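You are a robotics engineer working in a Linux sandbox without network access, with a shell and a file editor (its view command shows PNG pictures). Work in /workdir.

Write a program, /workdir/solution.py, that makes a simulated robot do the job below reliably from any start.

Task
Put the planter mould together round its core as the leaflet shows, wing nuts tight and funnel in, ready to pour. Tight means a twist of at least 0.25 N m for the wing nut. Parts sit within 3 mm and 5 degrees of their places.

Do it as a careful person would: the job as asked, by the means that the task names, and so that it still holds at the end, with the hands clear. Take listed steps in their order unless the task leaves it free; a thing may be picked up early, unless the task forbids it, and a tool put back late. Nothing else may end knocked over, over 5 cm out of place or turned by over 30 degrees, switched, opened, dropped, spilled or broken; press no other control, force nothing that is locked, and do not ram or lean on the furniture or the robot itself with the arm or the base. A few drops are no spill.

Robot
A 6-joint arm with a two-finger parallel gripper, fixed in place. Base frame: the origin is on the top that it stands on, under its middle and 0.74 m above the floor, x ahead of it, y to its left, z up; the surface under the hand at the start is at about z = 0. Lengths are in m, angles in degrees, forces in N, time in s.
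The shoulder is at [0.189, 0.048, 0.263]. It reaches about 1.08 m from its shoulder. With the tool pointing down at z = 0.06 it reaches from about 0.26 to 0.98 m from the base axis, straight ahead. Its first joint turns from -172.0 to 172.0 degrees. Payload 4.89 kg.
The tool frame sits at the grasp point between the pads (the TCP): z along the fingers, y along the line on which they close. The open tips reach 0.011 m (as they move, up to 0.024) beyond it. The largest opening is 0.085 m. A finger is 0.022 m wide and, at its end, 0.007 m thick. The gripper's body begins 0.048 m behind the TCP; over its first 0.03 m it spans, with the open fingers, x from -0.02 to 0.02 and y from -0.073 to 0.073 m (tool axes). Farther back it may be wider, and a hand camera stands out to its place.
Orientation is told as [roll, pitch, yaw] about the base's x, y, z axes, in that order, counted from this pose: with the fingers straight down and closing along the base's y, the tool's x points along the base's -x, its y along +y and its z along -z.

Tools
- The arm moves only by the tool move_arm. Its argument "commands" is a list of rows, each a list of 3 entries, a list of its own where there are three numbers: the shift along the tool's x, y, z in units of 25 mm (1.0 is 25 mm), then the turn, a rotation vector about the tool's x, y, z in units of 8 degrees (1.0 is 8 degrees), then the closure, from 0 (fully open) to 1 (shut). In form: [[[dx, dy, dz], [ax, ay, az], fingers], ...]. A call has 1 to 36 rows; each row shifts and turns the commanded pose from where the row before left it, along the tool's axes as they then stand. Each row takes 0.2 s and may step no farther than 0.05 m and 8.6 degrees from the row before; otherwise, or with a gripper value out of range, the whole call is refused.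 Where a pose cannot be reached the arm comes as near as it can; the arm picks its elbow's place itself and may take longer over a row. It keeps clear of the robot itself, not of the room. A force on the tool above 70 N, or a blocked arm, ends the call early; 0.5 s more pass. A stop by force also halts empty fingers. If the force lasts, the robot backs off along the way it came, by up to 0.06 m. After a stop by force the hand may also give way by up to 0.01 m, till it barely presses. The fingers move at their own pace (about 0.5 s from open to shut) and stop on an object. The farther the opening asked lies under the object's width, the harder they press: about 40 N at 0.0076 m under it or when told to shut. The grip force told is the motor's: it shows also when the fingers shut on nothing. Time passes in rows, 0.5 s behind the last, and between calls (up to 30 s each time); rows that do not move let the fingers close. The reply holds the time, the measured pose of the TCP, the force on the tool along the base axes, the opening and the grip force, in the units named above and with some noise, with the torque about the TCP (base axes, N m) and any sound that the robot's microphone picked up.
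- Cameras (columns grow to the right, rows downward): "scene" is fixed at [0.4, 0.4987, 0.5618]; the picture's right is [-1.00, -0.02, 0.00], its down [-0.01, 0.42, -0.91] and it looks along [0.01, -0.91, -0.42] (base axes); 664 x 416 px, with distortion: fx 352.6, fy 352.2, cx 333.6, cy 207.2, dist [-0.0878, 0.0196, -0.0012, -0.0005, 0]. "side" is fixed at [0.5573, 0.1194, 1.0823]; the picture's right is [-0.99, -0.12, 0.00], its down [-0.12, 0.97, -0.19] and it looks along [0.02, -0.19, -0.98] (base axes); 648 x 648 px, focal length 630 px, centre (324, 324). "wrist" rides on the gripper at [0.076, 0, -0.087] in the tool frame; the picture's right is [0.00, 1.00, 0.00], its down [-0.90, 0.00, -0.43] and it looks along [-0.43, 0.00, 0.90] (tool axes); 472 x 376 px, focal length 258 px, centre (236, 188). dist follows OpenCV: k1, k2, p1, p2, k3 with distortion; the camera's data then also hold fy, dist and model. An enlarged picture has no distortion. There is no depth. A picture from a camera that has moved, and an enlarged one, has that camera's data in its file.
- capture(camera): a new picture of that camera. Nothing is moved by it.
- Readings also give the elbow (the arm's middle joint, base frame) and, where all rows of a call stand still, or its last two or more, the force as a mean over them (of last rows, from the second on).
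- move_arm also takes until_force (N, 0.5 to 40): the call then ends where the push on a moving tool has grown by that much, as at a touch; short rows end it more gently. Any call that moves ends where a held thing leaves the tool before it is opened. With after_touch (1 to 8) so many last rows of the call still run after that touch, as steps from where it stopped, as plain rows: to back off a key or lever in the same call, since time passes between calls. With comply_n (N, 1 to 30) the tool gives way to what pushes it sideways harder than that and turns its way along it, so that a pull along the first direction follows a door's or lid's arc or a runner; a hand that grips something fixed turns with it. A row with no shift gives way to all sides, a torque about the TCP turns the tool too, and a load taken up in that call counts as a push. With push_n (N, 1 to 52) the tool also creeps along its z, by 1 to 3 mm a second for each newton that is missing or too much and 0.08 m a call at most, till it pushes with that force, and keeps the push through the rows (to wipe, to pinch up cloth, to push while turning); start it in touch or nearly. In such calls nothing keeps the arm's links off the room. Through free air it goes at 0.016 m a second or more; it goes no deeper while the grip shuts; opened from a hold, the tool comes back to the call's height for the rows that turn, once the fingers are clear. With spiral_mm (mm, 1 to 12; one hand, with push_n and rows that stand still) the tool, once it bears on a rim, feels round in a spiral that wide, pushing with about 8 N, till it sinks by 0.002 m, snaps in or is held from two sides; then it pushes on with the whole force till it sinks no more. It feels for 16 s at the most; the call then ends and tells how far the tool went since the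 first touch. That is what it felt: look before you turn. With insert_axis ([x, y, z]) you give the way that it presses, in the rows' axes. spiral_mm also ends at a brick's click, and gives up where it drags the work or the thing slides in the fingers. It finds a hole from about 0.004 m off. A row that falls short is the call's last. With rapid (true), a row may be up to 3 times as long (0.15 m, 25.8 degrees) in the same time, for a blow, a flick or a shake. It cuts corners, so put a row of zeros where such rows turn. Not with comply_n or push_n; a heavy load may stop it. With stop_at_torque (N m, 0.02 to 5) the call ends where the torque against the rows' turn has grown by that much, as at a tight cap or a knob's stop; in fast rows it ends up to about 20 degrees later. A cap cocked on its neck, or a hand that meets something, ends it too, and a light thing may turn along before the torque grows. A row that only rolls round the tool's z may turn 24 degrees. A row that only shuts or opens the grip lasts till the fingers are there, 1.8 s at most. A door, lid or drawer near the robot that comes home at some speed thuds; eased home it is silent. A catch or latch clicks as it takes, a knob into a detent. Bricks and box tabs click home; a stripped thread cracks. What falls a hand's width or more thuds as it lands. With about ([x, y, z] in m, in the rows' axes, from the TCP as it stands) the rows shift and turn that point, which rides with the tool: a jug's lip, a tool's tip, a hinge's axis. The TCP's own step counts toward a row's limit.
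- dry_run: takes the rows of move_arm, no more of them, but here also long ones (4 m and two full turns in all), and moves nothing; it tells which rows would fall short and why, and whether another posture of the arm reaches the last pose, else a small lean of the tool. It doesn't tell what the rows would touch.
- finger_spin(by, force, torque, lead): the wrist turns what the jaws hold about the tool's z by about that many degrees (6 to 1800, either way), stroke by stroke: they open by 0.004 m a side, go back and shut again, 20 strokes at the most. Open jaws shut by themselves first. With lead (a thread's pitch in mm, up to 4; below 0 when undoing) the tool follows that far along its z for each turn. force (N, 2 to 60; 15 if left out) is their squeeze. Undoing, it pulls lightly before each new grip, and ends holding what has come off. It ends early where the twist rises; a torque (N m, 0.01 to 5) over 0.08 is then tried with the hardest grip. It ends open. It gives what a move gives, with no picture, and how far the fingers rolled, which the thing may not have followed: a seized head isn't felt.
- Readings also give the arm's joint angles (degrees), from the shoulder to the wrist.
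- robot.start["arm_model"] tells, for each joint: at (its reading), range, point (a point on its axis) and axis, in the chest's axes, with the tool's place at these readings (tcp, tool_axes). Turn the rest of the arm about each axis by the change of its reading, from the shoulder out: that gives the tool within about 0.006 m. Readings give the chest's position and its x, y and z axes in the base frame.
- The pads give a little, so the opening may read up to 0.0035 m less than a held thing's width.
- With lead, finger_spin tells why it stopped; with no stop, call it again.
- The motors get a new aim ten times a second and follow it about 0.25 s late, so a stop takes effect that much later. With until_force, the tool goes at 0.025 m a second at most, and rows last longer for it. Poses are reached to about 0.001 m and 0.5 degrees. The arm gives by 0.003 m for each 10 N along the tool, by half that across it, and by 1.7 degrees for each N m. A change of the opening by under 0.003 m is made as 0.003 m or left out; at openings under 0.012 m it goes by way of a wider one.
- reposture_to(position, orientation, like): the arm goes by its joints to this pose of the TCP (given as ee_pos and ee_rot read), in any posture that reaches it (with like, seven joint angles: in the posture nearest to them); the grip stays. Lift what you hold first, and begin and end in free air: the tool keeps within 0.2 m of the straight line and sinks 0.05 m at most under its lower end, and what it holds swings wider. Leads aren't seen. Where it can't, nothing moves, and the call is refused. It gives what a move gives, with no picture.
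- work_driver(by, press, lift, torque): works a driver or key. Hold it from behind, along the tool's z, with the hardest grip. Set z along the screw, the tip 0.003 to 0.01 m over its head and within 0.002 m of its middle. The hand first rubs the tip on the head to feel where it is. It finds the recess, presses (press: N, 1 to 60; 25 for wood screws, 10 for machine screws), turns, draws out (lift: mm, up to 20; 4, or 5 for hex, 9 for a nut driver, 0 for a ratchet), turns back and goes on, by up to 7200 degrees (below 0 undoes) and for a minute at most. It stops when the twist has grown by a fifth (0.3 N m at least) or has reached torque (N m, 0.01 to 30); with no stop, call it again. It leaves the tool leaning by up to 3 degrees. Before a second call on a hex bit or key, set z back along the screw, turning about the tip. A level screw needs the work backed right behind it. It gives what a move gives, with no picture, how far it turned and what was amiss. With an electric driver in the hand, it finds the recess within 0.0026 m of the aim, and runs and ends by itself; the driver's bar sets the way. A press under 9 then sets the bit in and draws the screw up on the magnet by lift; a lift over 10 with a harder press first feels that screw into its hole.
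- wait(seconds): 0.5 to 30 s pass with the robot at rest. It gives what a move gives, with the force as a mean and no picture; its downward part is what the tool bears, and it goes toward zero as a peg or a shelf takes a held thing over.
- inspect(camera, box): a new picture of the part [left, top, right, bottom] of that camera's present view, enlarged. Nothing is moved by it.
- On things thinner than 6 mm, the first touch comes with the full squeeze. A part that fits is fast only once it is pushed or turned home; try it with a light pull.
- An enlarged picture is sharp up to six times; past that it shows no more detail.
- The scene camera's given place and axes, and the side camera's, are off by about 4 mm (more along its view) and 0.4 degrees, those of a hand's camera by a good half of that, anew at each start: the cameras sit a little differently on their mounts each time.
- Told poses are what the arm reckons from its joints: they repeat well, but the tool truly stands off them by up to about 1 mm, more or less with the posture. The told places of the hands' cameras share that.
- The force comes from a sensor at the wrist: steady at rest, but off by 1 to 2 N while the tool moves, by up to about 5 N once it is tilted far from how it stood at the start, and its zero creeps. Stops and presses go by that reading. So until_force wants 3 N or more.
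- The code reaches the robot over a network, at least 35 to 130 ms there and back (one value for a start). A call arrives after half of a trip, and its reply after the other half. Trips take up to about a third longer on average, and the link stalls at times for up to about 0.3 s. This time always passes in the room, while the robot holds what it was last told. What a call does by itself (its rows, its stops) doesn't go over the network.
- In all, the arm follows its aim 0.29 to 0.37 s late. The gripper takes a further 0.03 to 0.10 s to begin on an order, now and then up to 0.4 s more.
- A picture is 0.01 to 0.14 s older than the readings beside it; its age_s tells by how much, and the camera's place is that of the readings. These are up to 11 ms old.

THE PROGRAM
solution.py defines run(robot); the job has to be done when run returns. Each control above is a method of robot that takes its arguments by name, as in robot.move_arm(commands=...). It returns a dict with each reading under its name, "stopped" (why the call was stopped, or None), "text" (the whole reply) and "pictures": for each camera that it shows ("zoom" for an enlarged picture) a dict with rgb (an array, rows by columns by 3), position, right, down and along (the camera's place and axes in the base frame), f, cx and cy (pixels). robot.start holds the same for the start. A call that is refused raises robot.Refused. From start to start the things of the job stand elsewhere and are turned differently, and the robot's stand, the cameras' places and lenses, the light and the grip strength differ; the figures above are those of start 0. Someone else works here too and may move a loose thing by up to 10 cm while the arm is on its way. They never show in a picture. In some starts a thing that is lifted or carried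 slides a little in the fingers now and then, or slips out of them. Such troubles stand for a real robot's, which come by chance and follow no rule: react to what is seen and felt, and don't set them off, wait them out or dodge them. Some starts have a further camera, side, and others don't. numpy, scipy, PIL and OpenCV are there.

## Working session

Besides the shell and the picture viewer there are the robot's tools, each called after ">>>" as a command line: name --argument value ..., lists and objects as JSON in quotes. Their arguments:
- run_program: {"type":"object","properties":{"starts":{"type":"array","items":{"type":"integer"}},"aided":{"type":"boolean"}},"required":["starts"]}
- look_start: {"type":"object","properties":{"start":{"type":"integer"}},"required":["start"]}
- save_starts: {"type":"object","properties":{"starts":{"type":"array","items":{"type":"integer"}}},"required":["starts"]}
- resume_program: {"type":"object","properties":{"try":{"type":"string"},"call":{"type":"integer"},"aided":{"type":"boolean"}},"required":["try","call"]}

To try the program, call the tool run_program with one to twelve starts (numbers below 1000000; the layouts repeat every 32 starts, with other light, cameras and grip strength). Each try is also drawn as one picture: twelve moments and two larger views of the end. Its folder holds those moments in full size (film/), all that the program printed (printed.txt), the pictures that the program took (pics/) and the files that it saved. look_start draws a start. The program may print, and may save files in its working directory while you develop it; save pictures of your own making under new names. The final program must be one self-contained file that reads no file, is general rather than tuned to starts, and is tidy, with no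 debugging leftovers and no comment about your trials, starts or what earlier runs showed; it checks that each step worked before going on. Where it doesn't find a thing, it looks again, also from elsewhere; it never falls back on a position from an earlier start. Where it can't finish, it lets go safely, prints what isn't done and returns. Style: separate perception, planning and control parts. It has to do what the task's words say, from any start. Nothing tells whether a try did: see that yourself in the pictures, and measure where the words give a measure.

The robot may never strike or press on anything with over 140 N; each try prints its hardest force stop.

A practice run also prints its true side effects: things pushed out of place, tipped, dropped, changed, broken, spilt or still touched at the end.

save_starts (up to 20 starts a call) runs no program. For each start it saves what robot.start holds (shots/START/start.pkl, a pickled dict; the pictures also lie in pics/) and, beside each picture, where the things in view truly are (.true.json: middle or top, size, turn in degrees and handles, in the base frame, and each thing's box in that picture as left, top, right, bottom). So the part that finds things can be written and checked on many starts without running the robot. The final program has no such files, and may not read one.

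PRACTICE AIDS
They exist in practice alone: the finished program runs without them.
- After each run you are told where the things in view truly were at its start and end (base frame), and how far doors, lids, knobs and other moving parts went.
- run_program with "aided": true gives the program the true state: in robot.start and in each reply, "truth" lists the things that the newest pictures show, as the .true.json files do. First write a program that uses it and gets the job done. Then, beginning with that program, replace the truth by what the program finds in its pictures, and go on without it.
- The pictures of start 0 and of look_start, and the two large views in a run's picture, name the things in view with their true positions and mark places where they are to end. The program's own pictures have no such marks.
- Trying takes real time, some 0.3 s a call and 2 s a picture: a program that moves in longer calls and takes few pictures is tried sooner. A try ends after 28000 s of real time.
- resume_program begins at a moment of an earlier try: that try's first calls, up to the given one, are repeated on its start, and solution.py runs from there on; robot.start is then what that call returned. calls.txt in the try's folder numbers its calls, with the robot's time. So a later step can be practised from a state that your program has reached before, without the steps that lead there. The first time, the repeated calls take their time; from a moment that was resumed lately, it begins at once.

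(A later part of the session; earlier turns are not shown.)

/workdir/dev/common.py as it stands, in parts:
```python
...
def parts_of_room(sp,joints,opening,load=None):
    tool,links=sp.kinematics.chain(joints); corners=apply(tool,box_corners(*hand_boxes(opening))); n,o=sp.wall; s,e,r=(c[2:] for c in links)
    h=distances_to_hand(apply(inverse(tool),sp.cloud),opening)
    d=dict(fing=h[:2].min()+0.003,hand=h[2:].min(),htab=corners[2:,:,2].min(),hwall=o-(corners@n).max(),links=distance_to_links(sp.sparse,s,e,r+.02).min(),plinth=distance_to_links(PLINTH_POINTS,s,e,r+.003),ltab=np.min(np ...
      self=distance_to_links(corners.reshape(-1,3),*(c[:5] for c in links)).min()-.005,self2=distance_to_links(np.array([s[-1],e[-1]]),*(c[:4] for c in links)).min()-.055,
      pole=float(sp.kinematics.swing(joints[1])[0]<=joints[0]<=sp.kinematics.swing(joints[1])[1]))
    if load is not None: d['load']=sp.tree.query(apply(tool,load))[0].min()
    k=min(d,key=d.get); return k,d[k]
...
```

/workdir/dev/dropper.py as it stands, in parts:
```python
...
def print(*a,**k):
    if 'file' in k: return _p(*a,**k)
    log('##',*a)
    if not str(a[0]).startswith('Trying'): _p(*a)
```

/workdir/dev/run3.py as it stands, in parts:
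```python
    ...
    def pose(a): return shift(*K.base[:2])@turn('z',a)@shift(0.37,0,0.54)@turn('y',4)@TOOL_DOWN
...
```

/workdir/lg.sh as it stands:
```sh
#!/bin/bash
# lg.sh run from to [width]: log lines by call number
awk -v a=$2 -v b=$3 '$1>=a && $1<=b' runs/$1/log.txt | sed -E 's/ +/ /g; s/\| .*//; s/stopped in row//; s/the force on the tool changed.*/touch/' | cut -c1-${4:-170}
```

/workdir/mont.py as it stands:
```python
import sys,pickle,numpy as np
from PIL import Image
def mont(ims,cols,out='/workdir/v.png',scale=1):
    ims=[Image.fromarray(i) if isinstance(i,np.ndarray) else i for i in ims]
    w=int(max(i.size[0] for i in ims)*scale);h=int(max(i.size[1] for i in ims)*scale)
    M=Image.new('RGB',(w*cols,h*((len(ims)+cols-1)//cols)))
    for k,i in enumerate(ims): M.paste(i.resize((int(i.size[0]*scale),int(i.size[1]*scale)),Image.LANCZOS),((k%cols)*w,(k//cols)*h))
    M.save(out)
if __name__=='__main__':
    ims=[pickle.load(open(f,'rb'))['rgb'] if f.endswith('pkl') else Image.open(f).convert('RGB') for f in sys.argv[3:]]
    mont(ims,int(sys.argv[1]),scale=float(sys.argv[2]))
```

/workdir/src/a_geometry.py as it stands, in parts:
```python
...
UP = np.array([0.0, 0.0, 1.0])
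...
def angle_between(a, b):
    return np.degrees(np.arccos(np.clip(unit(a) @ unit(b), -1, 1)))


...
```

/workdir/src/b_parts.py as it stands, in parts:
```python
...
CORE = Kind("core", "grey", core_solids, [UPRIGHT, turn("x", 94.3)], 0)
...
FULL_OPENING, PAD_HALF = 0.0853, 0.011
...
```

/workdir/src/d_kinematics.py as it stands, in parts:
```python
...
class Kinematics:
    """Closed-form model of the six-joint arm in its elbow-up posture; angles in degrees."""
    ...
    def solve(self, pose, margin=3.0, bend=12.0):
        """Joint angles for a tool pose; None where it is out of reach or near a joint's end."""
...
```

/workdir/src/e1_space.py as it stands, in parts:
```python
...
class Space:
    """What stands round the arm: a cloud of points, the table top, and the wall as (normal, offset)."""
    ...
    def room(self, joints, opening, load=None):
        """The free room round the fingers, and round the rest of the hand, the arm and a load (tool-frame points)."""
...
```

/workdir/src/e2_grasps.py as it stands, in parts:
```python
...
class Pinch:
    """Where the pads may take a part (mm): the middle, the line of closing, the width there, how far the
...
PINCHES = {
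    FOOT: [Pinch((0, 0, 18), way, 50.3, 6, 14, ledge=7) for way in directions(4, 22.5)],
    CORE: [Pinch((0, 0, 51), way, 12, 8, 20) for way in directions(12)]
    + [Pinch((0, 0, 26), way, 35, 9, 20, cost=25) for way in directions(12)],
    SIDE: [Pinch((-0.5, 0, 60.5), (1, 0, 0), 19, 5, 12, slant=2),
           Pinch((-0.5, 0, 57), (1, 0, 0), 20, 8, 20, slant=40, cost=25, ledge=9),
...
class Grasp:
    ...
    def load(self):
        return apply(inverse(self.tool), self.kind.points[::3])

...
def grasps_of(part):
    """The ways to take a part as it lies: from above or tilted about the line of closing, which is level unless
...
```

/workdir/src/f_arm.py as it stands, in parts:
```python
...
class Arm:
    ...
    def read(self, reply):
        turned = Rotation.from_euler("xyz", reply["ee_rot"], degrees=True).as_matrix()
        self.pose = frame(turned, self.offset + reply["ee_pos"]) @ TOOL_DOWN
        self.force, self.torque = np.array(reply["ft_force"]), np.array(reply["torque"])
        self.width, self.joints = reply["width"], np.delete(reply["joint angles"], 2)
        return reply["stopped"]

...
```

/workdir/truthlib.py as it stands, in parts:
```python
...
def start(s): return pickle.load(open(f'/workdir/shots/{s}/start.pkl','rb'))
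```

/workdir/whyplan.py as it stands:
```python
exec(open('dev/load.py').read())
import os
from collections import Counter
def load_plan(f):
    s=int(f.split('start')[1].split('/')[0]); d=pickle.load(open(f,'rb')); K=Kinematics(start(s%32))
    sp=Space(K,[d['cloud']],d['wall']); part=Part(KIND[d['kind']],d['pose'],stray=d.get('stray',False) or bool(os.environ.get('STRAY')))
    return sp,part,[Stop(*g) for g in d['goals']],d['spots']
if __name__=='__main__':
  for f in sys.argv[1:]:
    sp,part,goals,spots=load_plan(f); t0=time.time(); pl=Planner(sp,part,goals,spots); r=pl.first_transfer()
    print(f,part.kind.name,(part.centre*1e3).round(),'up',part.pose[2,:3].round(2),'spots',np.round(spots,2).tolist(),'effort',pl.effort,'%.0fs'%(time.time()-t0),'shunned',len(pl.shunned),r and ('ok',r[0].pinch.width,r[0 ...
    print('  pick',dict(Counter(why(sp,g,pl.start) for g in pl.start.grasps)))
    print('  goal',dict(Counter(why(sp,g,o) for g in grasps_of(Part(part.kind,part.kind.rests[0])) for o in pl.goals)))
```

```bash
cd /workdir
cat > t.py <<'E'
exec(open('dev/load.py').read())
for s in sorted(map(int,os.listdir('shots'))):
    d=start(s); K=Kinematics(d); q=np.delete(d['joint angles'],2); sp=Space(K,[],(np.array([1.,0,0]),9.))
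    r=min(sp.room(q,FULL_OPENING))
    if s>=32 or s in (2,5) or r<0.02: print(s,s%32,np.round(d['ee_pos'],3),np.round(d['ee_rot']),q.round(),'room %.0f'%(r*1e3),'base',K.base.round(3),np.round(d['chest position'],3), 'side' in d['pictures'])
E
python3 t.py; python3 mont.py 2 1 shots/37/pics/000_scene.png shots/5/pics/000_scene.png shots/37/pics/000_side.png shots/37/pics/000_wrist.png
```

```text
2 2 [ 0.44 -0.39  0.35] [ 0. -0.  0.] [-60.   6.  98. 104.  90. -60.] room 30 base [0.06 0.   0.26] [0.   0.   0.26] True
5 5 [ 0.14 -0.44  0.35] [ 0.  0. -0.] [-97.  -8. 111. 103.  90. -97.] room 28 base [0.06 0.   0.26] [0.   0.   0.26] True
7 7 [ 0.1  -0.42  0.32] [-0.  0. -0.] [-103.  -10.  118.  109.   90. -103.] room 7 base [0.06 0.   0.26] [-0.    0.    0.26] True
25 25 [ 0.03 -0.64  0.3 ] [-0.  0.  0.] [-105.   21.   87.  108.   90. -105.] room 2 base [0.06 0.   0.26] [-0.    0.    0.26] True
34 2 [ 0.01 -0.63  0.27] [0. 0. 0.] [-107.   22.   90.  112.   90. -107.] room -6 base [0.06 0.   0.26] [-0.   -0.    0.26] True
35 3 [ 0.23 -0.37  0.32] [0. 0. 0.] [-84. -12. 120. 108.  90. -84.] room 30 base [ 0.06 -0.    0.26] [-0.   -0.    0.26] True
37 5 [-0.05 -0.56  0.43] [0. 0. 0.] [-115.    8.   82.   91.   90. -115.] room -40 base [0.06 0.   0.26] [0.   0.   0.26] True
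38 6 [-0.2  -0.75  0.23] [-0.  0.  0.] [-119.   45.   59.  104.   90. -119.] room 4 base [0.06 0.   0.26] [-0.    0.    0.26] True
40 8 [ 0.46 -0.16  0.35] [ 0.  0. -0.] [-40.  -9. 113. 104.  90. -40.] room 30 base [0.06 0.   0.26] [-0.   -0.    0.26] True
42 10 [ 0.21 -0.44  0.35] [0. 0. 0.] [-87.  -4. 109. 105.  90. -87.] room 30 base [0.06 0.   0.26] [-0.    0.    0.26] True
43 11 [ 0.53 -0.28  0.32] [0. 0. 0.] [-44.   8. 100. 108.  90. -44.] room 30 base [ 0.06 -0.    0.26] [ 0.   -0.    0.26] True
45 13 [ 0.54 -0.15  0.28] [-0. -0.  0.] [-32.   4. 112. 116.  90. -32.] room 30 base [0.06 0.   0.26] [0.   0.   0.26] True
46 14 [ 0.23 -0.37  0.28] [0. 0. 0.] [-85. -10. 125. 115.  90. -85.] room 30 base [ 0.06 -0.    0.26] [ 0.   -0.    0.26] True
47 15 [ 0.17 -0.43  0.35] [ 0.  0. -0.] [-93.  -8. 111. 103.  90. -92.] room 30 base [ 0.06 -0.    0.26] [ 0.   -0.    0.26] True
49 17 [0.52 0.12 0.35] [ 0.  0. -0.] [ -2.  -3. 107. 104.  90.  -2.] room 30 base [0.06 0.   0.26] [ 0.   -0.    0.26] True
50 18 [ 0.5  -0.34  0.31] [0. 0. 0.] [-52.   9. 101. 110.  90. -52.] room 30 base [ 0.06 -0.    0.26] [ 0.   -0.    0.26] True
52 20 [0.49 0.16 0.29] [0. 0. 0.] [  4.  -2. 116. 114.  90.   4.] room 30 base [ 0.06 -0.    0.26] [-0.   -0.    0.26] True
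53 21 [ 0.52 -0.33  0.29] [0. 0. 0.] [-50.  12. 100. 112.  90. -50.] room 30 base [ 0.06 -0.    0.26] [ 0.   -0.    0.26] True
55 23 [ 0.1  -0.46  0.28] [0. 0. 0.] [-102.   -2.  116.  114.   90. -102.] room 13 base [0.06 0.   0.26] [-0.   -0.    0.26] True
56 24 [ 0.24 -0.4   0.3 ] [0. 0. 0.] [-83.  -7. 119. 112.  90. -83.] room 30 base [0.06 0.   0.26] [0.   0.   0.26] True
66 2 [ 0.4  -0.34  0.33] [-0.  0.  0.] [-62.  -1. 109. 108.  90. -62.] room 30 base [0.06 0.   0.26] [0.   0.   0.26] True
69 5 [ 0.45 -0.17  0.28] [-0.  0.  0.] [-42.  -7. 122. 115.  90. -42.] room 30 base [ 0.06 -0.    0.26] [-0.   -0.    0.26] True
98 2 [ 0.17 -0.4   0.32] [ 0. -0.  0.] [-93. -11. 118. 107.  90. -93.] room 30 base [0.06 0.   0.26] [-0.    0.    0.26] True
101 5 [ 0.6  -0.19  0.35] [0. 0. 0.] [-33.  10.  94. 104.  90. -33.] room 30 base [ 0.06 -0.    0.26] [ 0.   -0.    0.26] True
```

View /workdir/v.png

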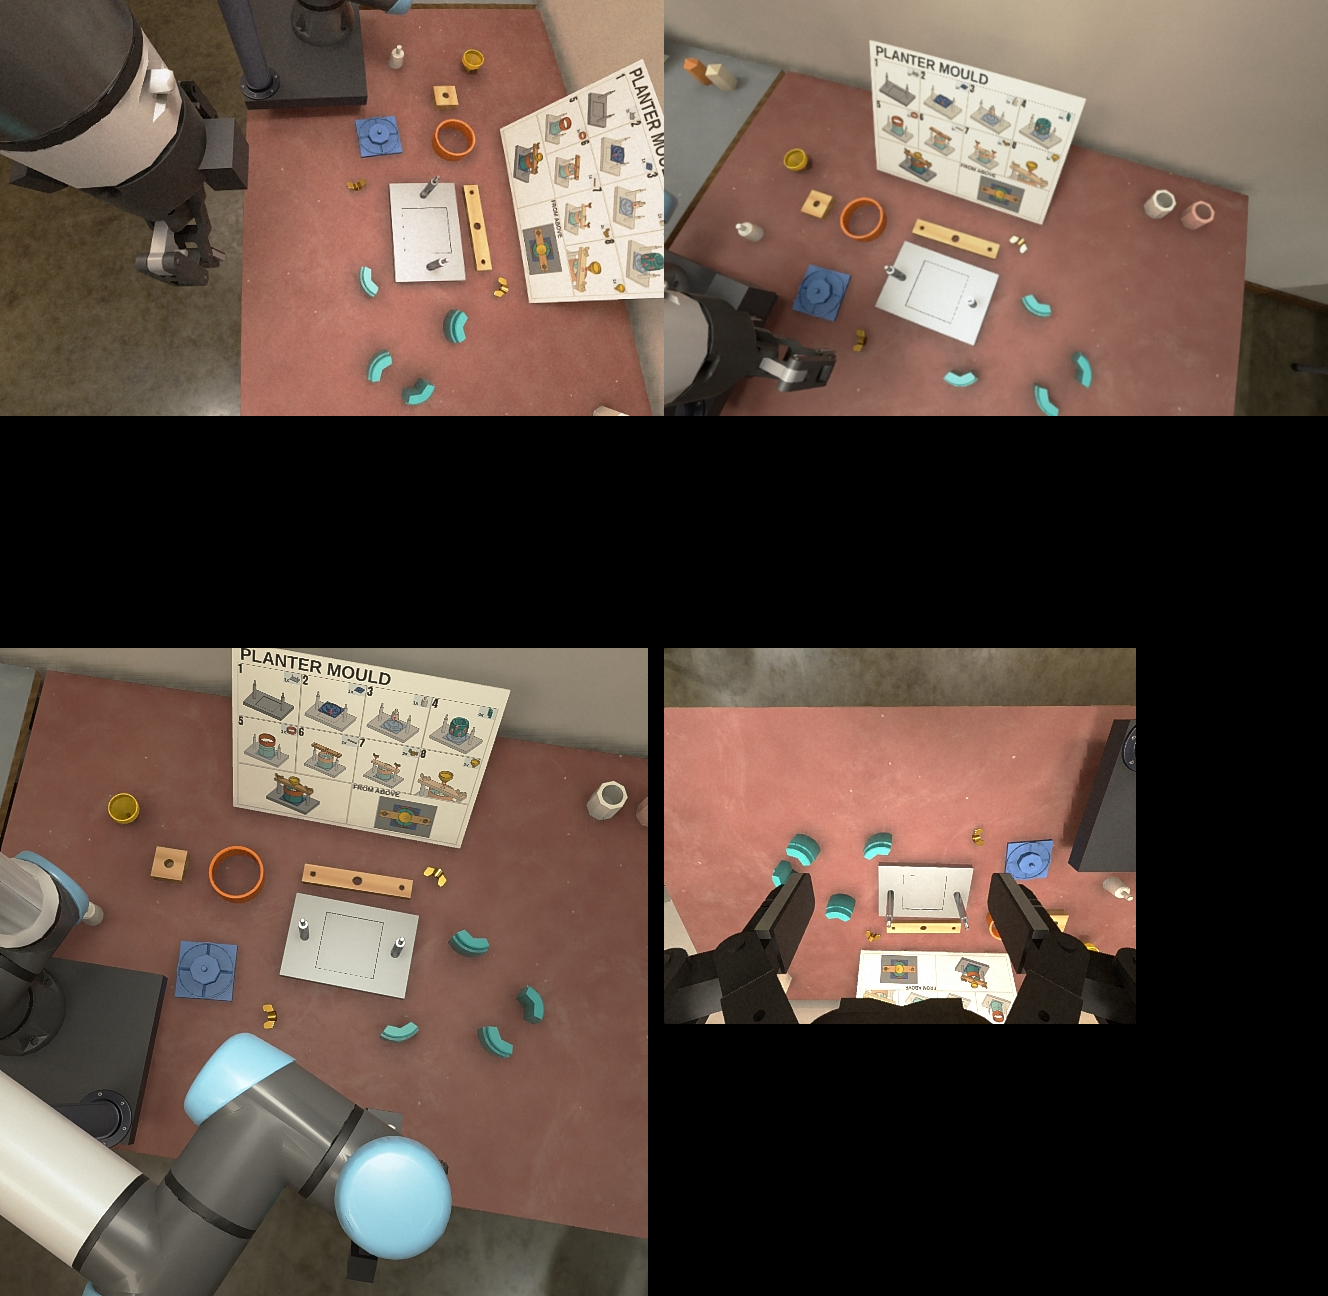

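```bash
cd /workdir && cat slips.py | head -20; python3 slips.py 2>&1 | tail -30; grep -E "ADVANCE|##|plan " runs/023_start33/log.txt | sed -n '14,80p' | cut -c1-120
```

```text
import re,glob,sys
for f in sorted(sum((glob.glob(f'runs/{r}_start*/log.txt') for r in sys.argv[1:]),[])):
    L=open(f).read().split('\n'); kind=None; plan=''; tp=0; out=[]
    for i,l in enumerate(L):
        if 'ADVANCE' in l: kind=l.split('ADVANCE ')[1][:4]
        if ' plan width' in l: plan=re.search(r'width (\d+)',l)[1]
        if re.search(r'fit o\d+ pick',l): tp=i
        m=re.search(r'held (\w+) (\S+) (FAIL)? *\[(.*)\]',l)
        if m:
            v=[float(x) for x in m[4].split()]
            if max(map(abs,v[:3]))>2.5 or max(map(abs,v[3:]))>4 or m[3]: out.append(f'slide {kind} w{plan} {m[2]} {v}')
        if '##' in l and ('left the tool' in l or 'slipped' in l):
            nxt=' '.join(x for x in L[i+1:i+12] if ' rec ' in x and kind in x or 'confirm' in x)
            r=re.findall(r'(\d\.\d\d) \w+@(\S+ y\S+ r\d)',nxt)
            out.append(f"DROP {kind} w{plan} call {l.split()[0]} {re.search(r'z[0-9.]+',L[i-1])[0] if re.search(r'z[0-9.]+',L[i-1]) else ''} lines since pick {i-tp} {'CONFIRM' if 'confirm' in nxt else ''} {r[:1]}")
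    for o in out: print(f.split('/')[1],o)
 147   216   34 == ADVANCE side piece
 150   217   36  plan width 65 slant 30 tilt 60>30 final effort 36
 166   251   37 ## Trying again: the side piece slipped out of the fingers.
 168   254   37 == ADVANCE side piece
 175   261   38 ## Trying again: the side piece does not sit in its place.
 175   261   38 == ADVANCE side piece
 189   290   50  plan width 65 slant 91 tilt 14>11 stage side@460,-580,14 y90 r2 effort 123
 208   320   51 == ADVANCE side piece
 211   322   53  plan width 65 slant 30 tilt 60>30 final effort 36
 237   370   55 == ADVANCE side piece
 241   373   56  plan width 19 slant 0 tilt 0>0 final effort 4
 263   411   57 == ADVANCE side piece
 268   415   59  plan width 19 slant 0 tilt 0>0 final effort 4
 276   436   59 ## Trying again: stopped on the way: stopped in row 16: the held thing left the tool; the commanded pose
 276   436   59 == ADVANCE side piece
 286   444   64  plan width 65 slant 30 tilt 60>30 final effort 37
 302   470   65 ## Trying again: the side piece has slid too far in the fingers.
 308   483   65 == ADVANCE side piece
 319   492   69  plan width 65 slant 29 tilt 60>29 final effort 39
 335   515   70 ## Trying again: the side piece has slid too far in the fingers.
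 341   528   71 == ADVANCE side piece
 352   538   75  plan width 65 slant 29 tilt 60>29 final effort 39
 368   560   76 ## Trying again: the side piece has slid too far in the fingers.
 374   573   76 == ADVANCE side piece
 387   584   81  plan width 65 slant 30 tilt 60>30 final effort 39
 403   611   82 ## Trying again: the side piece has slid too far in the fingers.
 409   624   82 == ADVANCE side piece
 421   633   86  plan width 65 slant 29 tilt 60>29 final effort 39
 439   657   87 ## Trying again: the side piece has slid too far in the fingers.
 445   670   88 == ADVANCE side piece
 456   684   91  plan width 65 slant 30 tilt 60>30 final effort 39
 474   710   92 ## Trying again: the side piece has slid too far in the fingers.
 480   723   93 == ADVANCE side piece
 493   736   99  plan width 65 slant 29 tilt 60>29 final effort 39
 511   766  100 ## Trying again: the side piece has slid too far in the fingers.
 517   779  100 == ADVANCE side piece
 530   790  104  plan width 65 slant 30 tilt 60>30 final effort 39
 548   818  105 ## Trying again: the side piece has slid too far in the fingers.
 554   830  106 == ADVANCE side piece
 565   844  109  plan width 65 slant 29 tilt 60>29 final effort 39
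 583   867  111 ## Trying again: the side piece has slid too far in the fingers.
 589   880  111 == ADVANCE side piece
 601   892  116  plan width 65 slant 30 tilt 60>30 final effort 39
 611   914  117 ## Trying again: stopped on the way: stopped in row 9: the held thing left the tool; the commanded pose 
 611   914  117 == ADVANCE side piece
 623   923  128  plan width 66 slant 89 tilt 10>13 stage side@500,-540,14 y150 r2 effort 456
 639   964  129 == ADVANCE side piece
 642   965  132  plan width 65 slant 30 tilt 60>30 final effort 43
 658   991  133 ## Trying again: the side piece has slid too far in the fingers.
 664  1004  133 == ADVANCE side piece
 670  1010  136  plan width 66 slant 90 tilt 10>13 stage side@420,-540,14 y150 r2 effort 434
 684  1031  137 == ADVANCE side piece
 687  1033  139  plan width 65 slant 30 tilt 60>30 final effort 43
 703  1059  140 ## Trying again: the side piece has slid too far in the fingers.
 709  1073  141 == ADVANCE side piece
 715  1079  144  plan width 65 slant 30 tilt 60>30 final effort 45
 731  1104  146 ## Trying again: the side piece has slid too far in the fingers.
 737  1118  146 ## Stopped: too many attempts failed. Not in place: side piece, side piece, collar, clamp bar, wing nut,
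```

```bash
cd /workdir && python3 slips.py 020 021 023 | grep -v "^023.*slipped" | cut -c1-170; bash lg.sh 023_start33 284 304 150; bash lg.sh 023_start33 211 236 150 | grep -E "fit|lowered|plan"
```

```text
020_start3 DROP side w17 call 207 z218.8 lines since pick 5  [('0.93', '803,-311,13 y-167 r3')]
020_start3 slide clam w34 0.91 [-0.4, 0.1, -3.5, -0.3, 0.1, -0.1]
020_start5 slide foot w50 0.88 [0.1, 0.3, -6.7, 0.6, -0.1, -0.0]
020_start5 DROP side w19 call 139 z108.4 lines since pick 5  [('0.90', '349,-707,13 y-178 r1')]
020_start6 slide side w19 0.90 [-0.5, -0.1, -5.3, 0.7, -0.6, 0.8]
020_start6 DROP coll w7 call 216 z130.7 lines since pick 5  [('0.85', '396,-354,17 y0 r0')]
020_start7 slide foot w50 0.82/0.83 [0.1, 0.7, -4.8, -0.2, -0.2, 0.1]
020_start7 DROP wing w42 call 397 z145.6 lines since pick 10  [('0.06', '405,-171,8 y-8 r3')]
021_start16 DROP side w19 call 176 z230.8 lines since pick 5 CONFIRM []
021_start16 slide side w19 0.84/0.85 [-0.1, 0.4, -4.3, -0.5, 1.0, -0.1]
021_start16 slide wing w42 0.72/0.72 [-0.3, -1.2, -4.1, 0.5, 1.4, 0.3]
021_start16 DROP wing w42 call 492 z144.4 lines since pick 14  []
021_start17 slide clam w34 0.92 [0.4, 0.5, -4.6, -0.3, 0.8, -0.1]
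021_start18 slide foot w50 0.84/0.84 [0.4, 0.1, -4.2, -0.3, -0.5, 0.1]
021_start18 DROP foot w50 call 85 z61.2 lines since pick 5  [('0.96', '-21,-701,16 y61 r0')]
021_start18 DROP foot w50 call 105 z63.4 lines since pick 12 CONFIRM []
021_start18 slide side w19 0.85/0.86 [-0.6, -0.2, -4.5, 0.3, 1.1, -0.8]
021_start18 slide wing w42 0.73/0.75 [0.4, 0.4, -3.0, 1.7, -1.0, 0.6]
021_start19 DROP side w19 call 106 z103.8 lines since pick 5  [('0.95', '316,-600,13 y71 r1')]
021_start19 DROP side w65 call 145 z57.9 lines since pick 10  [('0.98', '77,-648,12 y-175 r1')]
021_start19 DROP side w65 call 183 z62.2 lines since pick 10  [('0.96', '4,-694,12 y-59 r1')]
021_start19 slide side w19 0.89 [0.3, -0.2, -5.7, 0.8, 0.0, -1.0]
021_start22 slide side w19 0.93 [-0.7, 0.2, -4.4, 0.4, -0.7, -1.2]
021_start22 DROP side w19 call 164 z150.3 lines since pick 12 CONFIRM []
021_start22 DROP side w19 call 212 z164.6 lines since pick 5  [('0.95', '570,-29,13 y139 r1')]
021_start23 slide foot w50 0.76/0.76 [0.4, 0.0, -3.6, -0.0, 0.3, -0.3]
021_start23 slide core w12 0.82/0.85 [0.1, -0.8, -13.5, 0.0, 0.4, -0.0]
021_start24 slide side w19 0.88 [0.4, -0.4, -4.6, 0.4, -0.7, -1.0]
021_start24 slide side w19 0.87 [-0.3, 0.8, -4.6, -0.4, 0.6, 2.0]
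023_start33 DROP foot w50 call 75  lines since pick 8 CONFIRM []
023_start33 DROP side w19 call 116  lines since pick 9 CONFIRM []
023_start33 slide side w66 0.88 [0.5, 0.1, -5.0, 1.0, 0.6, -0.6]
023_start33 DROP side w65 call 166  lines since pick 11 CONFIRM []
023_start33 DROP side w19 call 276 z232.0 lines since pick 5 CONFIRM [('0.94', '589,-279,14 y-156 r2')]
023_start33 slide side w65 0.91 [0.2, -1.1, -1.2, 0.5, -0.2, -5.8]
023_start33 DROP side w65 call 611 z106.4 lines since pick 8 CONFIRM [('0.89', '607,-324,13 y20 r3')]
023_start36 DROP foot w50 call 77  lines since pick 8 CONFIRM []
023_start39 DROP core w12 call 103  lines since pick 9  []
023_start39 DROP side w19 call 217  lines since pick 8 CONFIRM []
023_start39 DROP side w65 call 251  lines since pick 9 CONFIRM [('0.88', '371,-662,33 y22 r0')]
023_start39 DROP wing w42 call 415  lines since pick 11  [('0.76', '151,-675,8 y-64 r3')]
023_start41 DROP core w12 call 97  lines since pick 10 CONFIRM []
023_start41 DROP side w19 call 136 z162.0 lines since pick 5 CONFIRM [('0.92', '415,84,13 y-112 r1')]
023_start41 slide side w19 0.90 [-0.2, -0.5, -4.3, 0.4, -0.6, -0.8]
023_start41 slide side w19 0.87 [-0.3, -0.3, -6.7, 0.9, 0.7, 0.1]
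023_start41 DROP coll w7 call 265  lines since pick 8 CONFIRM []
023_start41 DROP wing w42 call 314  lines since pick 12  [('0.12', '863,-293,8 y25 r2')]
023_start41 DROP wing w42 call 345  lines since pick 8  []
023_start44 DROP foot w50 call 72  lines since pick 8 CONFIRM []
023_start44 DROP core w12 call 101  lines since pick 9 CONFIRM []
023_start48 DROP foot w50 call 77  lines since pick 9 CONFIRM []
023_start48 DROP side w19 call 116  lines since pick 8  [('0.90', '198,634,33 y124 r0')]
023_start48 slide side w19 0.88 [1.1, 0.5, -2.7, 0.3, 0.3, 0.6]
023_start48 DROP clam w34 call 261  lines since pick 11 CONFIRM []
023_start48 DROP wing w42 call 284  lines since pick 11  []
023_start48 DROP wing w42 call 399 z146.8 lines since pick 13  []
023_start51 DROP foot w50 call 82  lines since pick 8 CONFIRM []
023_start51 DROP side w19 call 451  lines since pick 8 CONFIRM []
023_start54 DROP foot w50 call 90  lines since pick 9  [('0.11', '557,-81,17 y58 r0')]
023_start60 DROP side w19 call 113  lines since pick 8 CONFIRM []
023_start60 DROP side w65 call 150  lines since pick 9  []
023_start60 slide side w19 0.93 [0.4, 0.1, -2.6, -0.1, 0.2, -0.7]
023_start60 DROP wing w42 call 563  lines since pick 11  []
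023_start61 DROP side w19 call 120 z300.7 lines since pick 5  [('0.88', '347,-53,14 y-85 r3')]
023_start61 DROP clam w34 call 323  lines since pick 8 CONFIRM []
023_start61 DROP wing w42 call 354 z197.2 lines since pick 8  [('0.47', '368,-168,8 y-8 r1')]
023_start61 DROP wing w42 call 377  lines since pick 11  []
023_start61 DROP funn w52 call 604  lines since pick 9 CONFIRM []
 284 444 62 see [ 589. -279. 14.] 0.28 True tilt 0
 285 444 62 fit o096 observe clam 0.95 [ 0.9 -0.3 -0.1 0. 0. -0. ]
 285 444 62 fit o097 observe wing 0.80/0.76 [-0.2 -0.4 -0. 0.2 -0.1 0.4]
 286 444 63 rec o098 0.92 side@589,-278,13 y-156 r2 like 0.99
 286 444 63 observed o099 eye [ 607. -343. 283.] foreign 263 
 286 444 64 plan width 65 slant 30 tilt 60>30 final effort 37
 288 454 64 fit o100 pick side 0.88 [ 0.6 -1. -0.6 -0.2 -0. 0. ]
 289 456 64 mv 7 {'until_force': 8} z29.3 off [ 0.6 1. 0.6 0.1 -0.1 0.3] F [ 2.7 2.4 -1.7] Tz 0.38 w82.9 q6 10 
 290 458 64 mv 5 {'until_force': 8} z18.8 off [ 0.6 1.1 0.6 0.1 -0.3 0.2] F [ 2.3 2. -1.7] Tz 0.33 w82.9 q6 10 
 291 459 64 mv 6 {'until_force': 4} z15.7 off [ 0.5 1. -0.2 0.2 -0.2 0.1] F [ 2.7 1.9 -0.9] Tz 0.36 w82.9 q6 10 STOP  5: touch
 292 460 64 mv 1 z19.1 off [ 0.4 0.9 -0.4 0.1 -0.3 0.2] F [ 1.3 2.1 -2. ] Tz 0.19 w82.9 q6 10 
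 293 461 64 mv 1 z19.3 off [ 0.5 0.8 -0.2 0.1 -0.3 0.1] F [ 1.2 1.8 -2.6] Tz 0.16 w63.3 q6 10 
 294 462 64 mv 1 z19.3 off [ 0.5 0.8 -0.2 0.2 -0.4 0.1] F [ 1.3 2.1 -2.5] Tz 0.20 w63.3 q6 10 
 298 469 64 fit o101 held side 0.92 [-0.1 0.2 -0.4 0.9 0.1 -0.2]
 299 469 64 fit o102 locate_mould plat 0.85 [-0.5 0.7 -0.4 0. 0. -0.2]
 300 470 64 mv 1 z153.7 off [-0.3 1. -0.3 0.1 -0.1 0.3] F [-1.7 0.4 -1. ] Tz 0.11 w63.3 q6 18 
 301 470 64 fit o103 held side 0.95 [ 0.1 -0.1 -0.6 -0.8 -0.4 0.1]
 302 470 65 fit o104 locate_mould plat 0.82/0.80 [ 0.2 -0.1 0.1 0. 0. -0.1]
 302 470 65 ## Trying again: the side piece has slid too far in the fingers.
 303 472 65 mv 3 z197.4 off [-0.3 0.6 -0.5 0.2 0.1 0.2] F [-1.7 -1.3 -2. ] Tz 0.12 w63.3 q6 18 
 211 322 53 plan width 65 slant 30 tilt 60>30 final effort 36
 214 332 53 fit o073 pick side 0.95 [-0.8 -0.4 -0.4 0.1 0.2 -0. ]
 226 358 54 fit o074 held side 0.87 [ 0.1 -0.1 -0.2 -0.8 -0.2 -0.4]
 227 358 54 fit o075 locate_mould plat 0.84/0.83 [ 0.5 0. -0. 0. 0. -0.1]
 229 359 54 fit o076 held side 0.87 [-0.1 0.1 -0.5 0.8 0.4 0. ]
 230 359 54 fit o077 locate_mould plat 0.84/0.84 [-0.1 -0.1 0.4 0. 0. -0.1]
 234 367 54 lowered 8 [-0.3 -0.5 0.4 0.3 0.1 0. ]
```

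```bash
cd /workdir && bash lg.sh 023_start60 161 277 140 | grep -vE " mv |locate_mould|observe " | cut -c1-140 | head -70
```

```text
 161 256 54 STRAY o055 4 0.93 side@569,234,34 y-86 r2 tilt 90 middle [569. 233. 49.]
 162 266 54 see [569. 234. 34.] 0.28 True tilt 0
 163 266 55 plan width 65 slant 30 tilt 61>30 final effort 27
 165 275 56 fit o059 pick side 0.97 [ 0.3 0. 0.1 -0.1 -0.4 0. ]
 177 295 56 fit o060 held side 0.94 [-0.1 -0.4 -0.6 -0.5 -0.2 0.1]
 180 296 56 fit o062 held side 0.92 [-0. 0.1 -0.2 0.2 0.3 -0. ]
 186 305 56 lowered 8 [ 0.5 -0.3 0.6 0. 0.3 0.3]
 189 308 57 fit o064 confirm side 0.95 [ 0.8 -0.7 0.1 -0.2 -0.1 0.4]
 189 308 57 == ADVANCE side piece
 191 312 57 see [799. 177. 33.] 0.28 True tilt 0
 193 312 57 rec o068 0.94 side@800,177,33 y81 r0 like 0.95
 194 312 58 observed o069 eye [857. 140. 304.] foreign 378 
 194 312 58 plan width 19 slant 0 tilt 0>0 final effort 4
 196 320 58 fit o070 pick side 0.97 [-0.2 -0.1 -0.2 0. 0. 0. ]
 203 334 58 fit o071 held side 0.94 [ 0.3 0.8 -0. -0.2 0.3 -0.5]
 206 336 59 fit o073 held side 0.92 [-0. -0. 0.1 -0. -0. -0. ]
 212 345 59 lowered 8 [ 0.6 -0.3 0.2 -0.2 0. -0.1]
 215 347 59 fit o075 confirm side 0.93 [ 0.9 -0.3 0.3 -0. 0.1 -0.1]
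 215 347 59 == ADVANCE side piece
 216 352 59 see [941. 171. 33.] 0.28 True tilt 0
 218 352 60 rec o077 0.90 side@941,171,33 y-130 r0 like 0.96
 219 352 60 rec o078 0.34 core@965,554,17 y-169 r1 like 0.82
 219 352 60 observed o079 eye [998. 134. 303.] foreign 372 
 219 352 61 plan width 19 slant 0 tilt 0>0 final effort 4
 221 361 61 fit o080 pick side 0.98 [-0.1 -0.3 -0.1 0. 0. 0. ]
 226 369 61 ## Trying again: the fingers did not close on the side piece as planned.
 226 369 61 == ADVANCE side piece
 227 372 61 see [941. 171. 33.] 0.28 True tilt 0
 229 372 62 rec o082 0.86 side@1031,176,33 y-127 r0 like 0.91
 230 372 62 rec - 0.00 none at [847. 27.] 
 230 372 62 observed o083 eye [944. 241. 303.] foreign 372 
 231 376 62 see [941. 171. 33.] 0.33 True tilt 20
 233 376 62 rec - 0.00 none at [821. 443.] 
 233 376 62 observed o084 eye [902. 186. 359.] foreign 372 
 234 379 62 see [941. 171. 33.] 0.33 True tilt 28
 236 379 63 rec o085 0.49 core@982,536,17 y87 r1 like 0.77
 236 379 63 rec - 0.00 core@960,559,17 y-6 r1 like 0.00
 236 379 63 observed o086 eye [926. 79. 349.] foreign 241 
 237 382 64 see [941. 171. 33.] 0.33 True tilt 28
 239 382 64 rec - 0.00 none at [834. 0.] 
 239 382 64 observed o087 eye [889. 295. 334.] foreign 241 
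 239 382 64 sweep 0.3 False
 240 388 64 see [214. 309. 0.] 0.3 True tilt 0
 242 388 65 rec - 0.05 wing@211,287,8 y-1 r1 like 0.48
 244 388 65 rec - 0.00 none at [106. 194.] 
 244 388 65 observed o088 eye [228. 384. 292.] foreign 241 
 245 396 66 see [989. 576. 0.] 0.3 True tilt 39
 247 396 66 rec - 0.24 core@980,564,17 y120 r1 like 0.59
 248 396 66 rec - 0.00 none at [1087. 568.] 
 248 396 66 observed o089 eye [945. 453. 269.] foreign 254 
 249 402 66 see [526. 147. 66.] 0.33 True tilt 0
 251 402 68 rec - 0.16 wing@239,294,8 y-149 r2 like 0.53
 252 402 68 rec - 0.00 none at [303. 131.] 
 253 402 68 rec - 0.00 none at [420. -53.] 
 253 402 68 observed o090 eye [595. 191. 384.] foreign 254 
 254 408 68 see [526. 147. 66.] 0.33 True tilt 0
 256 408 69 rec - 0.00 none at [542. -77.] 
 257 408 69 rec - 0.00 none at [726. 40.] 
 257 408 69 observed o091 eye [482. 215. 385.] foreign 254 
 257 408 69 stray_at side piece [512. 161. 96.] 
 258 410 69 see [512. 161. 96.] 0.24466915581478305 True tilt 0
 260 415 70 see [512. 161. 96.] 0.24466915581478305 True tilt 0
 262 422 70 see [509. 152. 78.] 0.24466915581478305 True tilt 20
 264 424 70 see [510. 151. 73.] 0.24466915581478305 True tilt 0
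 265 424 79 STRAY o092 4 0.93 side@502,168,58 y140 r0 tilt 0 middle [511. 154. 74.]
 266 434 79 see [502. 168. 58.] 0.28 True tilt 0
 267 434 86 NO ROUTE [502. 168. 130.] [551. 126. 187.] [np.float64(0.3), np.float64(17.9)]
 267 434 88 plan width 19 slant 0 tilt 0>0 final effort 11
 270 455 88 fit o096 pick side 0.97 [-0.3 0.1 0.3 0. -0. 0. ]
 274 462 88 ## Trying again: the hand met something on its way to the side piece.
```

```bash
cd /workdir && for s in 51 44; do python3 whyplan.py $(ls runs/023_start$s/plan*.pkl | head -1); done; python3 mont.py 2 0.8 runs/023_start51/o153_stray.jpg runs/023_start44/o041_stray.jpg runs/023_start60/o091_wide.jpg runs/023_start36/o034_stray.jpg; sed -n '/^class Mesh/,$p' src/a_geometry.py
```

```text
runs/023_start51/plan159.pkl side piece [ 149. -283.   34.] up [-0.98 -0.2   0.01] spots [[0.02, -0.7], [0.14, -0.66], [0.26, -0.62]] effort 76 0s shunned 0 None
  pick {'table': 12, 'links0': 52, 'ik0': 62, 'hand0': 23, 'self0': 1}
  goal {'ok': 2, 'pole0': 16, 'fing0': 65, 'ik0': 76, 'links0': 12, 'hand0': 51, 'table': 2}
runs/023_start44/plan044.pkl core [ 134. -506.   39.] up [ 0.57 -0.72 -0.39] spots [[-0.1, -0.7], [0.5, -0.02], [0.22, -0.42]] effort 18 0s shunned 0 None
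  pick {'table': 102, 'links0': 301, 'hand0': 233, 'ik0': 130, 'hand1': 2, 'fits': 5, 'fing0': 27}
  goal {'fits': 1680, 'hand0': 8640, 'ik0': 2640, 'links0': 3816, 'pole0': 912, 'self0': 240, 'pole3': 816, 'pole2': 240, 'self3': 24, 'pole1': 192, 'ok': 9600}
class Mesh:
    """Closed triangle surfaces, with the edges that can show in a picture."""

    def __init__(self, solids):
        vertices, faces, count = [], [], 0
        for v, f in solids:
            _, first, index = np.unique(np.round(v, 7) + 0.0, axis=0, return_index=True, return_inverse=True)
            f = first[index.ravel()][f]
            f = f[(f[:, 0] != f[:, 1]) & (f[:, 1] != f[:, 2]) & (f[:, 0] != f[:, 2])]
            if np.sum(v[f[:, 0]] * np.cross(v[f[:, 1]], v[f[:, 2]])) < 0:
                f = f[:, ::-1]
            vertices.append(v)
            faces.append(f + count)
            count += len(v)
        self.vertices, self.faces = np.vstack(vertices), np.vstack(faces)
        self.triangles = self.vertices[self.faces]
        a, b, c = self.triangles.transpose(1, 0, 2)
        self.normals, self.area = unit(np.cross(b - a, c - a) * 1e6), np.linalg.norm(np.cross(b - a, c - a), axis=1).sum() / 2
        pairs = np.sort(self.faces[:, [[0, 1], [1, 2], [2, 0]]].reshape(-1, 2), axis=1)
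        order = np.lexsort(pairs.T)
        twin = np.flatnonzero(np.all(pairs[order[1:]] == pairs[order[:-1]], axis=1))
        self.edges = pairs[order[twin]]
        self.sides = np.stack([order[twin], order[twin + 1]], axis=1) // 3
        self.crease = np.sum(self.normals[self.sides[:, 0]] * self.normals[self.sides[:, 1]], axis=1) < 0.9

    def facing(self, eye):
        return np.sum(self.normals * (eye - self.triangles[:, 0]), axis=1) > 0

    def hides(self, eye, points):
        """Whether the mesh lies between the eye and each point (both in the mesh's frame)."""
        a, b, c = (self.triangles[self.facing(eye)] - eye).transpose(1, 0, 2)
        rays = points - eye
        rays = (rays - unit(rays) * 0.4 * MM).astype(np.float32)
        hit = np.ones((len(rays), len(a)), bool)
        for p, q in ((a, b), (b, c), (c, a)):
            hit &= rays @ unit(np.cross(p, q) * 1e6).T.astype(np.float32) < -2e-7
        normal = unit(np.cross(b - a, c - a) * 1e6)
        hit &= rays @ normal.T.astype(np.float32) < np.sum(normal * a, axis=1)
        return hit.any(axis=1)


def sweep(sections, closed):
    """The solid through a series of outlines (sections x corners x 3), as a ring or with capped ends."""
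    m, n = sections.shape[:2]
    i, j = np.meshgrid(np.arange(m if closed else m - 1), np.arange(n), indexing="ij")
    a, b, c, d = i * n + j, i * n + (j + 1) % n, (i + 1) % m * n + (j + 1) % n, (i + 1) % m * n + j
    faces = [np.stack(f, axis=-1).reshape(-1, 3) for f in ((a, b, c), (a, c, d))]
    if not closed:
        fan = np.array([(0, k + 1, k) for k in range(1, n - 1)])
        faces += [fan, fan[:, ::-1] + (m - 1) * n]
    return sections.reshape(-1, 3), np.vstack(faces)


def lathe(profile, steps, at=(0.0, 0.0), phase=0.0):
    """The solid of revolution of a closed (radius, height) outline given in mm."""
    r, z = np.array(profile, float).T
    angle = np.radians(phase) + np.arange(steps)[:, None] * 2 * np.pi / steps
    return sweep(np.stack([at[0] + r * np.cos(angle), at[1] + r * np.sin(angle), z + 0 * angle], axis=-1) * MM, True)


def slab(outline, low, high):
    """The prism over a convex (x, y) outline, in mm."""
    return sweep(np.array([[(x, y, z) for x, y in outline] for z in (low, high)], float) * MM, False)


def rectangle(half_x, half_y):
    return [(half_x, half_y), (-half_x, half_y), (-half_x, -half_y), (half_x, -half_y)]


def moved(solid, T):
    return apply(T, solid[0]), solid[1]
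```

View /workdir/v.png

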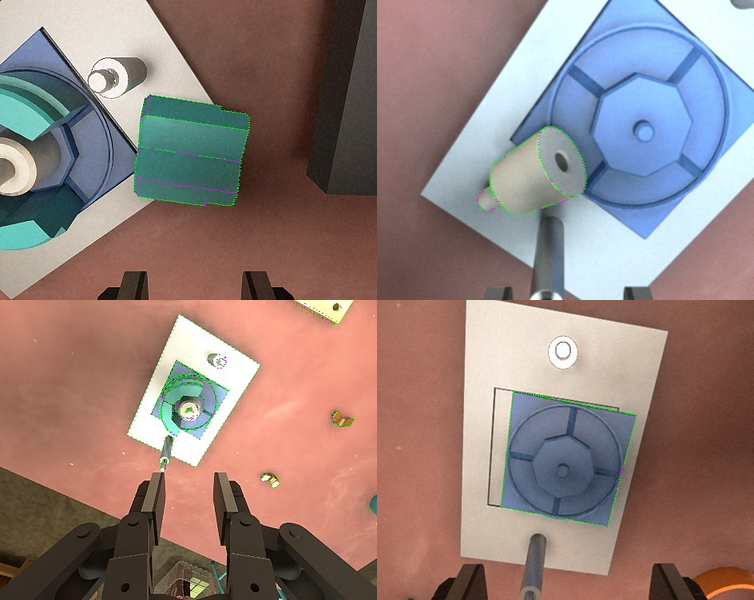

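```bash
cd /workdir && cat > t.py <<'E'
import sys; sys.argv=sys.argv[:1]
exec(open('whyplan.py').read().split("if __name__")[0])
PINCHES[CORE].append(Pinch((0,0,30),(0,0,1),60,5,16,cost=60))
for f in ['runs/023_start51/plan159.pkl','runs/023_start44/plan044.pkl']:
    sp,part,goals,spots=load_plan(f); R=[]
    for g in grasps_of(part):
        tool=part.pose@g.tool; q=sp.kinematics.solve(tool,1,0)
        if q is None or not g.fits: continue
        k,v=parts_of_room(sp,q,g.pinch.opening); R.append((round(v*1e3,1),k,round(g.pinch.width*1e3),round(angle_between(tool[:3,2],-UP)),round(q[2])))
    print(sorted(R)[::-1][:14])
E
python3 t.py | sed 's/np.float64//g'
```

```text
[((0.0), 'hand', 66, 50, 136), ((0.0), 'hand', 66, 50, 136), ((0.0), 'hand', 66, 45, 138), ((0.0), 'hand', 66, 45, 138), ((0.0), 'hand', 66, 40, 141), ((0.0), 'hand', 66, 40, 141), ((0.0), 'hand', 66, 35, 143), ((0.0), 'hand', 66, 35, 143), ((0.0), 'hand', 66, 30, 145), ((0.0), 'hand', 66, 30, 145), ((0.0), 'hand', 66, 25, 147), ((0.0), 'hand', 66, 25, 147), ((0.0), 'hand', 66, 20, 149), ((0.0), 'hand', 66, 20, 149)]
[((3.2), 'fing', 60, 24, 136), ((3.2), 'fing', 60, 24, 136), ((3.0), 'fing', 60, 58, 116), ((3.0), 'fing', 60, 54, 118), ((3.0), 'fing', 60, 49, 121), ((3.0), 'fing', 60, 45, 123), ((3.0), 'fing', 60, 45, 123), ((3.0), 'fing', 60, 41, 125), ((3.0), 'fing', 60, 41, 125), ((3.0), 'fing', 60, 37, 127), ((3.0), 'fing', 60, 37, 127), ((3.0), 'fing', 60, 34, 129), ((3.0), 'fing', 60, 34, 129), ((3.0), 'fing', 60, 30, 131)]
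```

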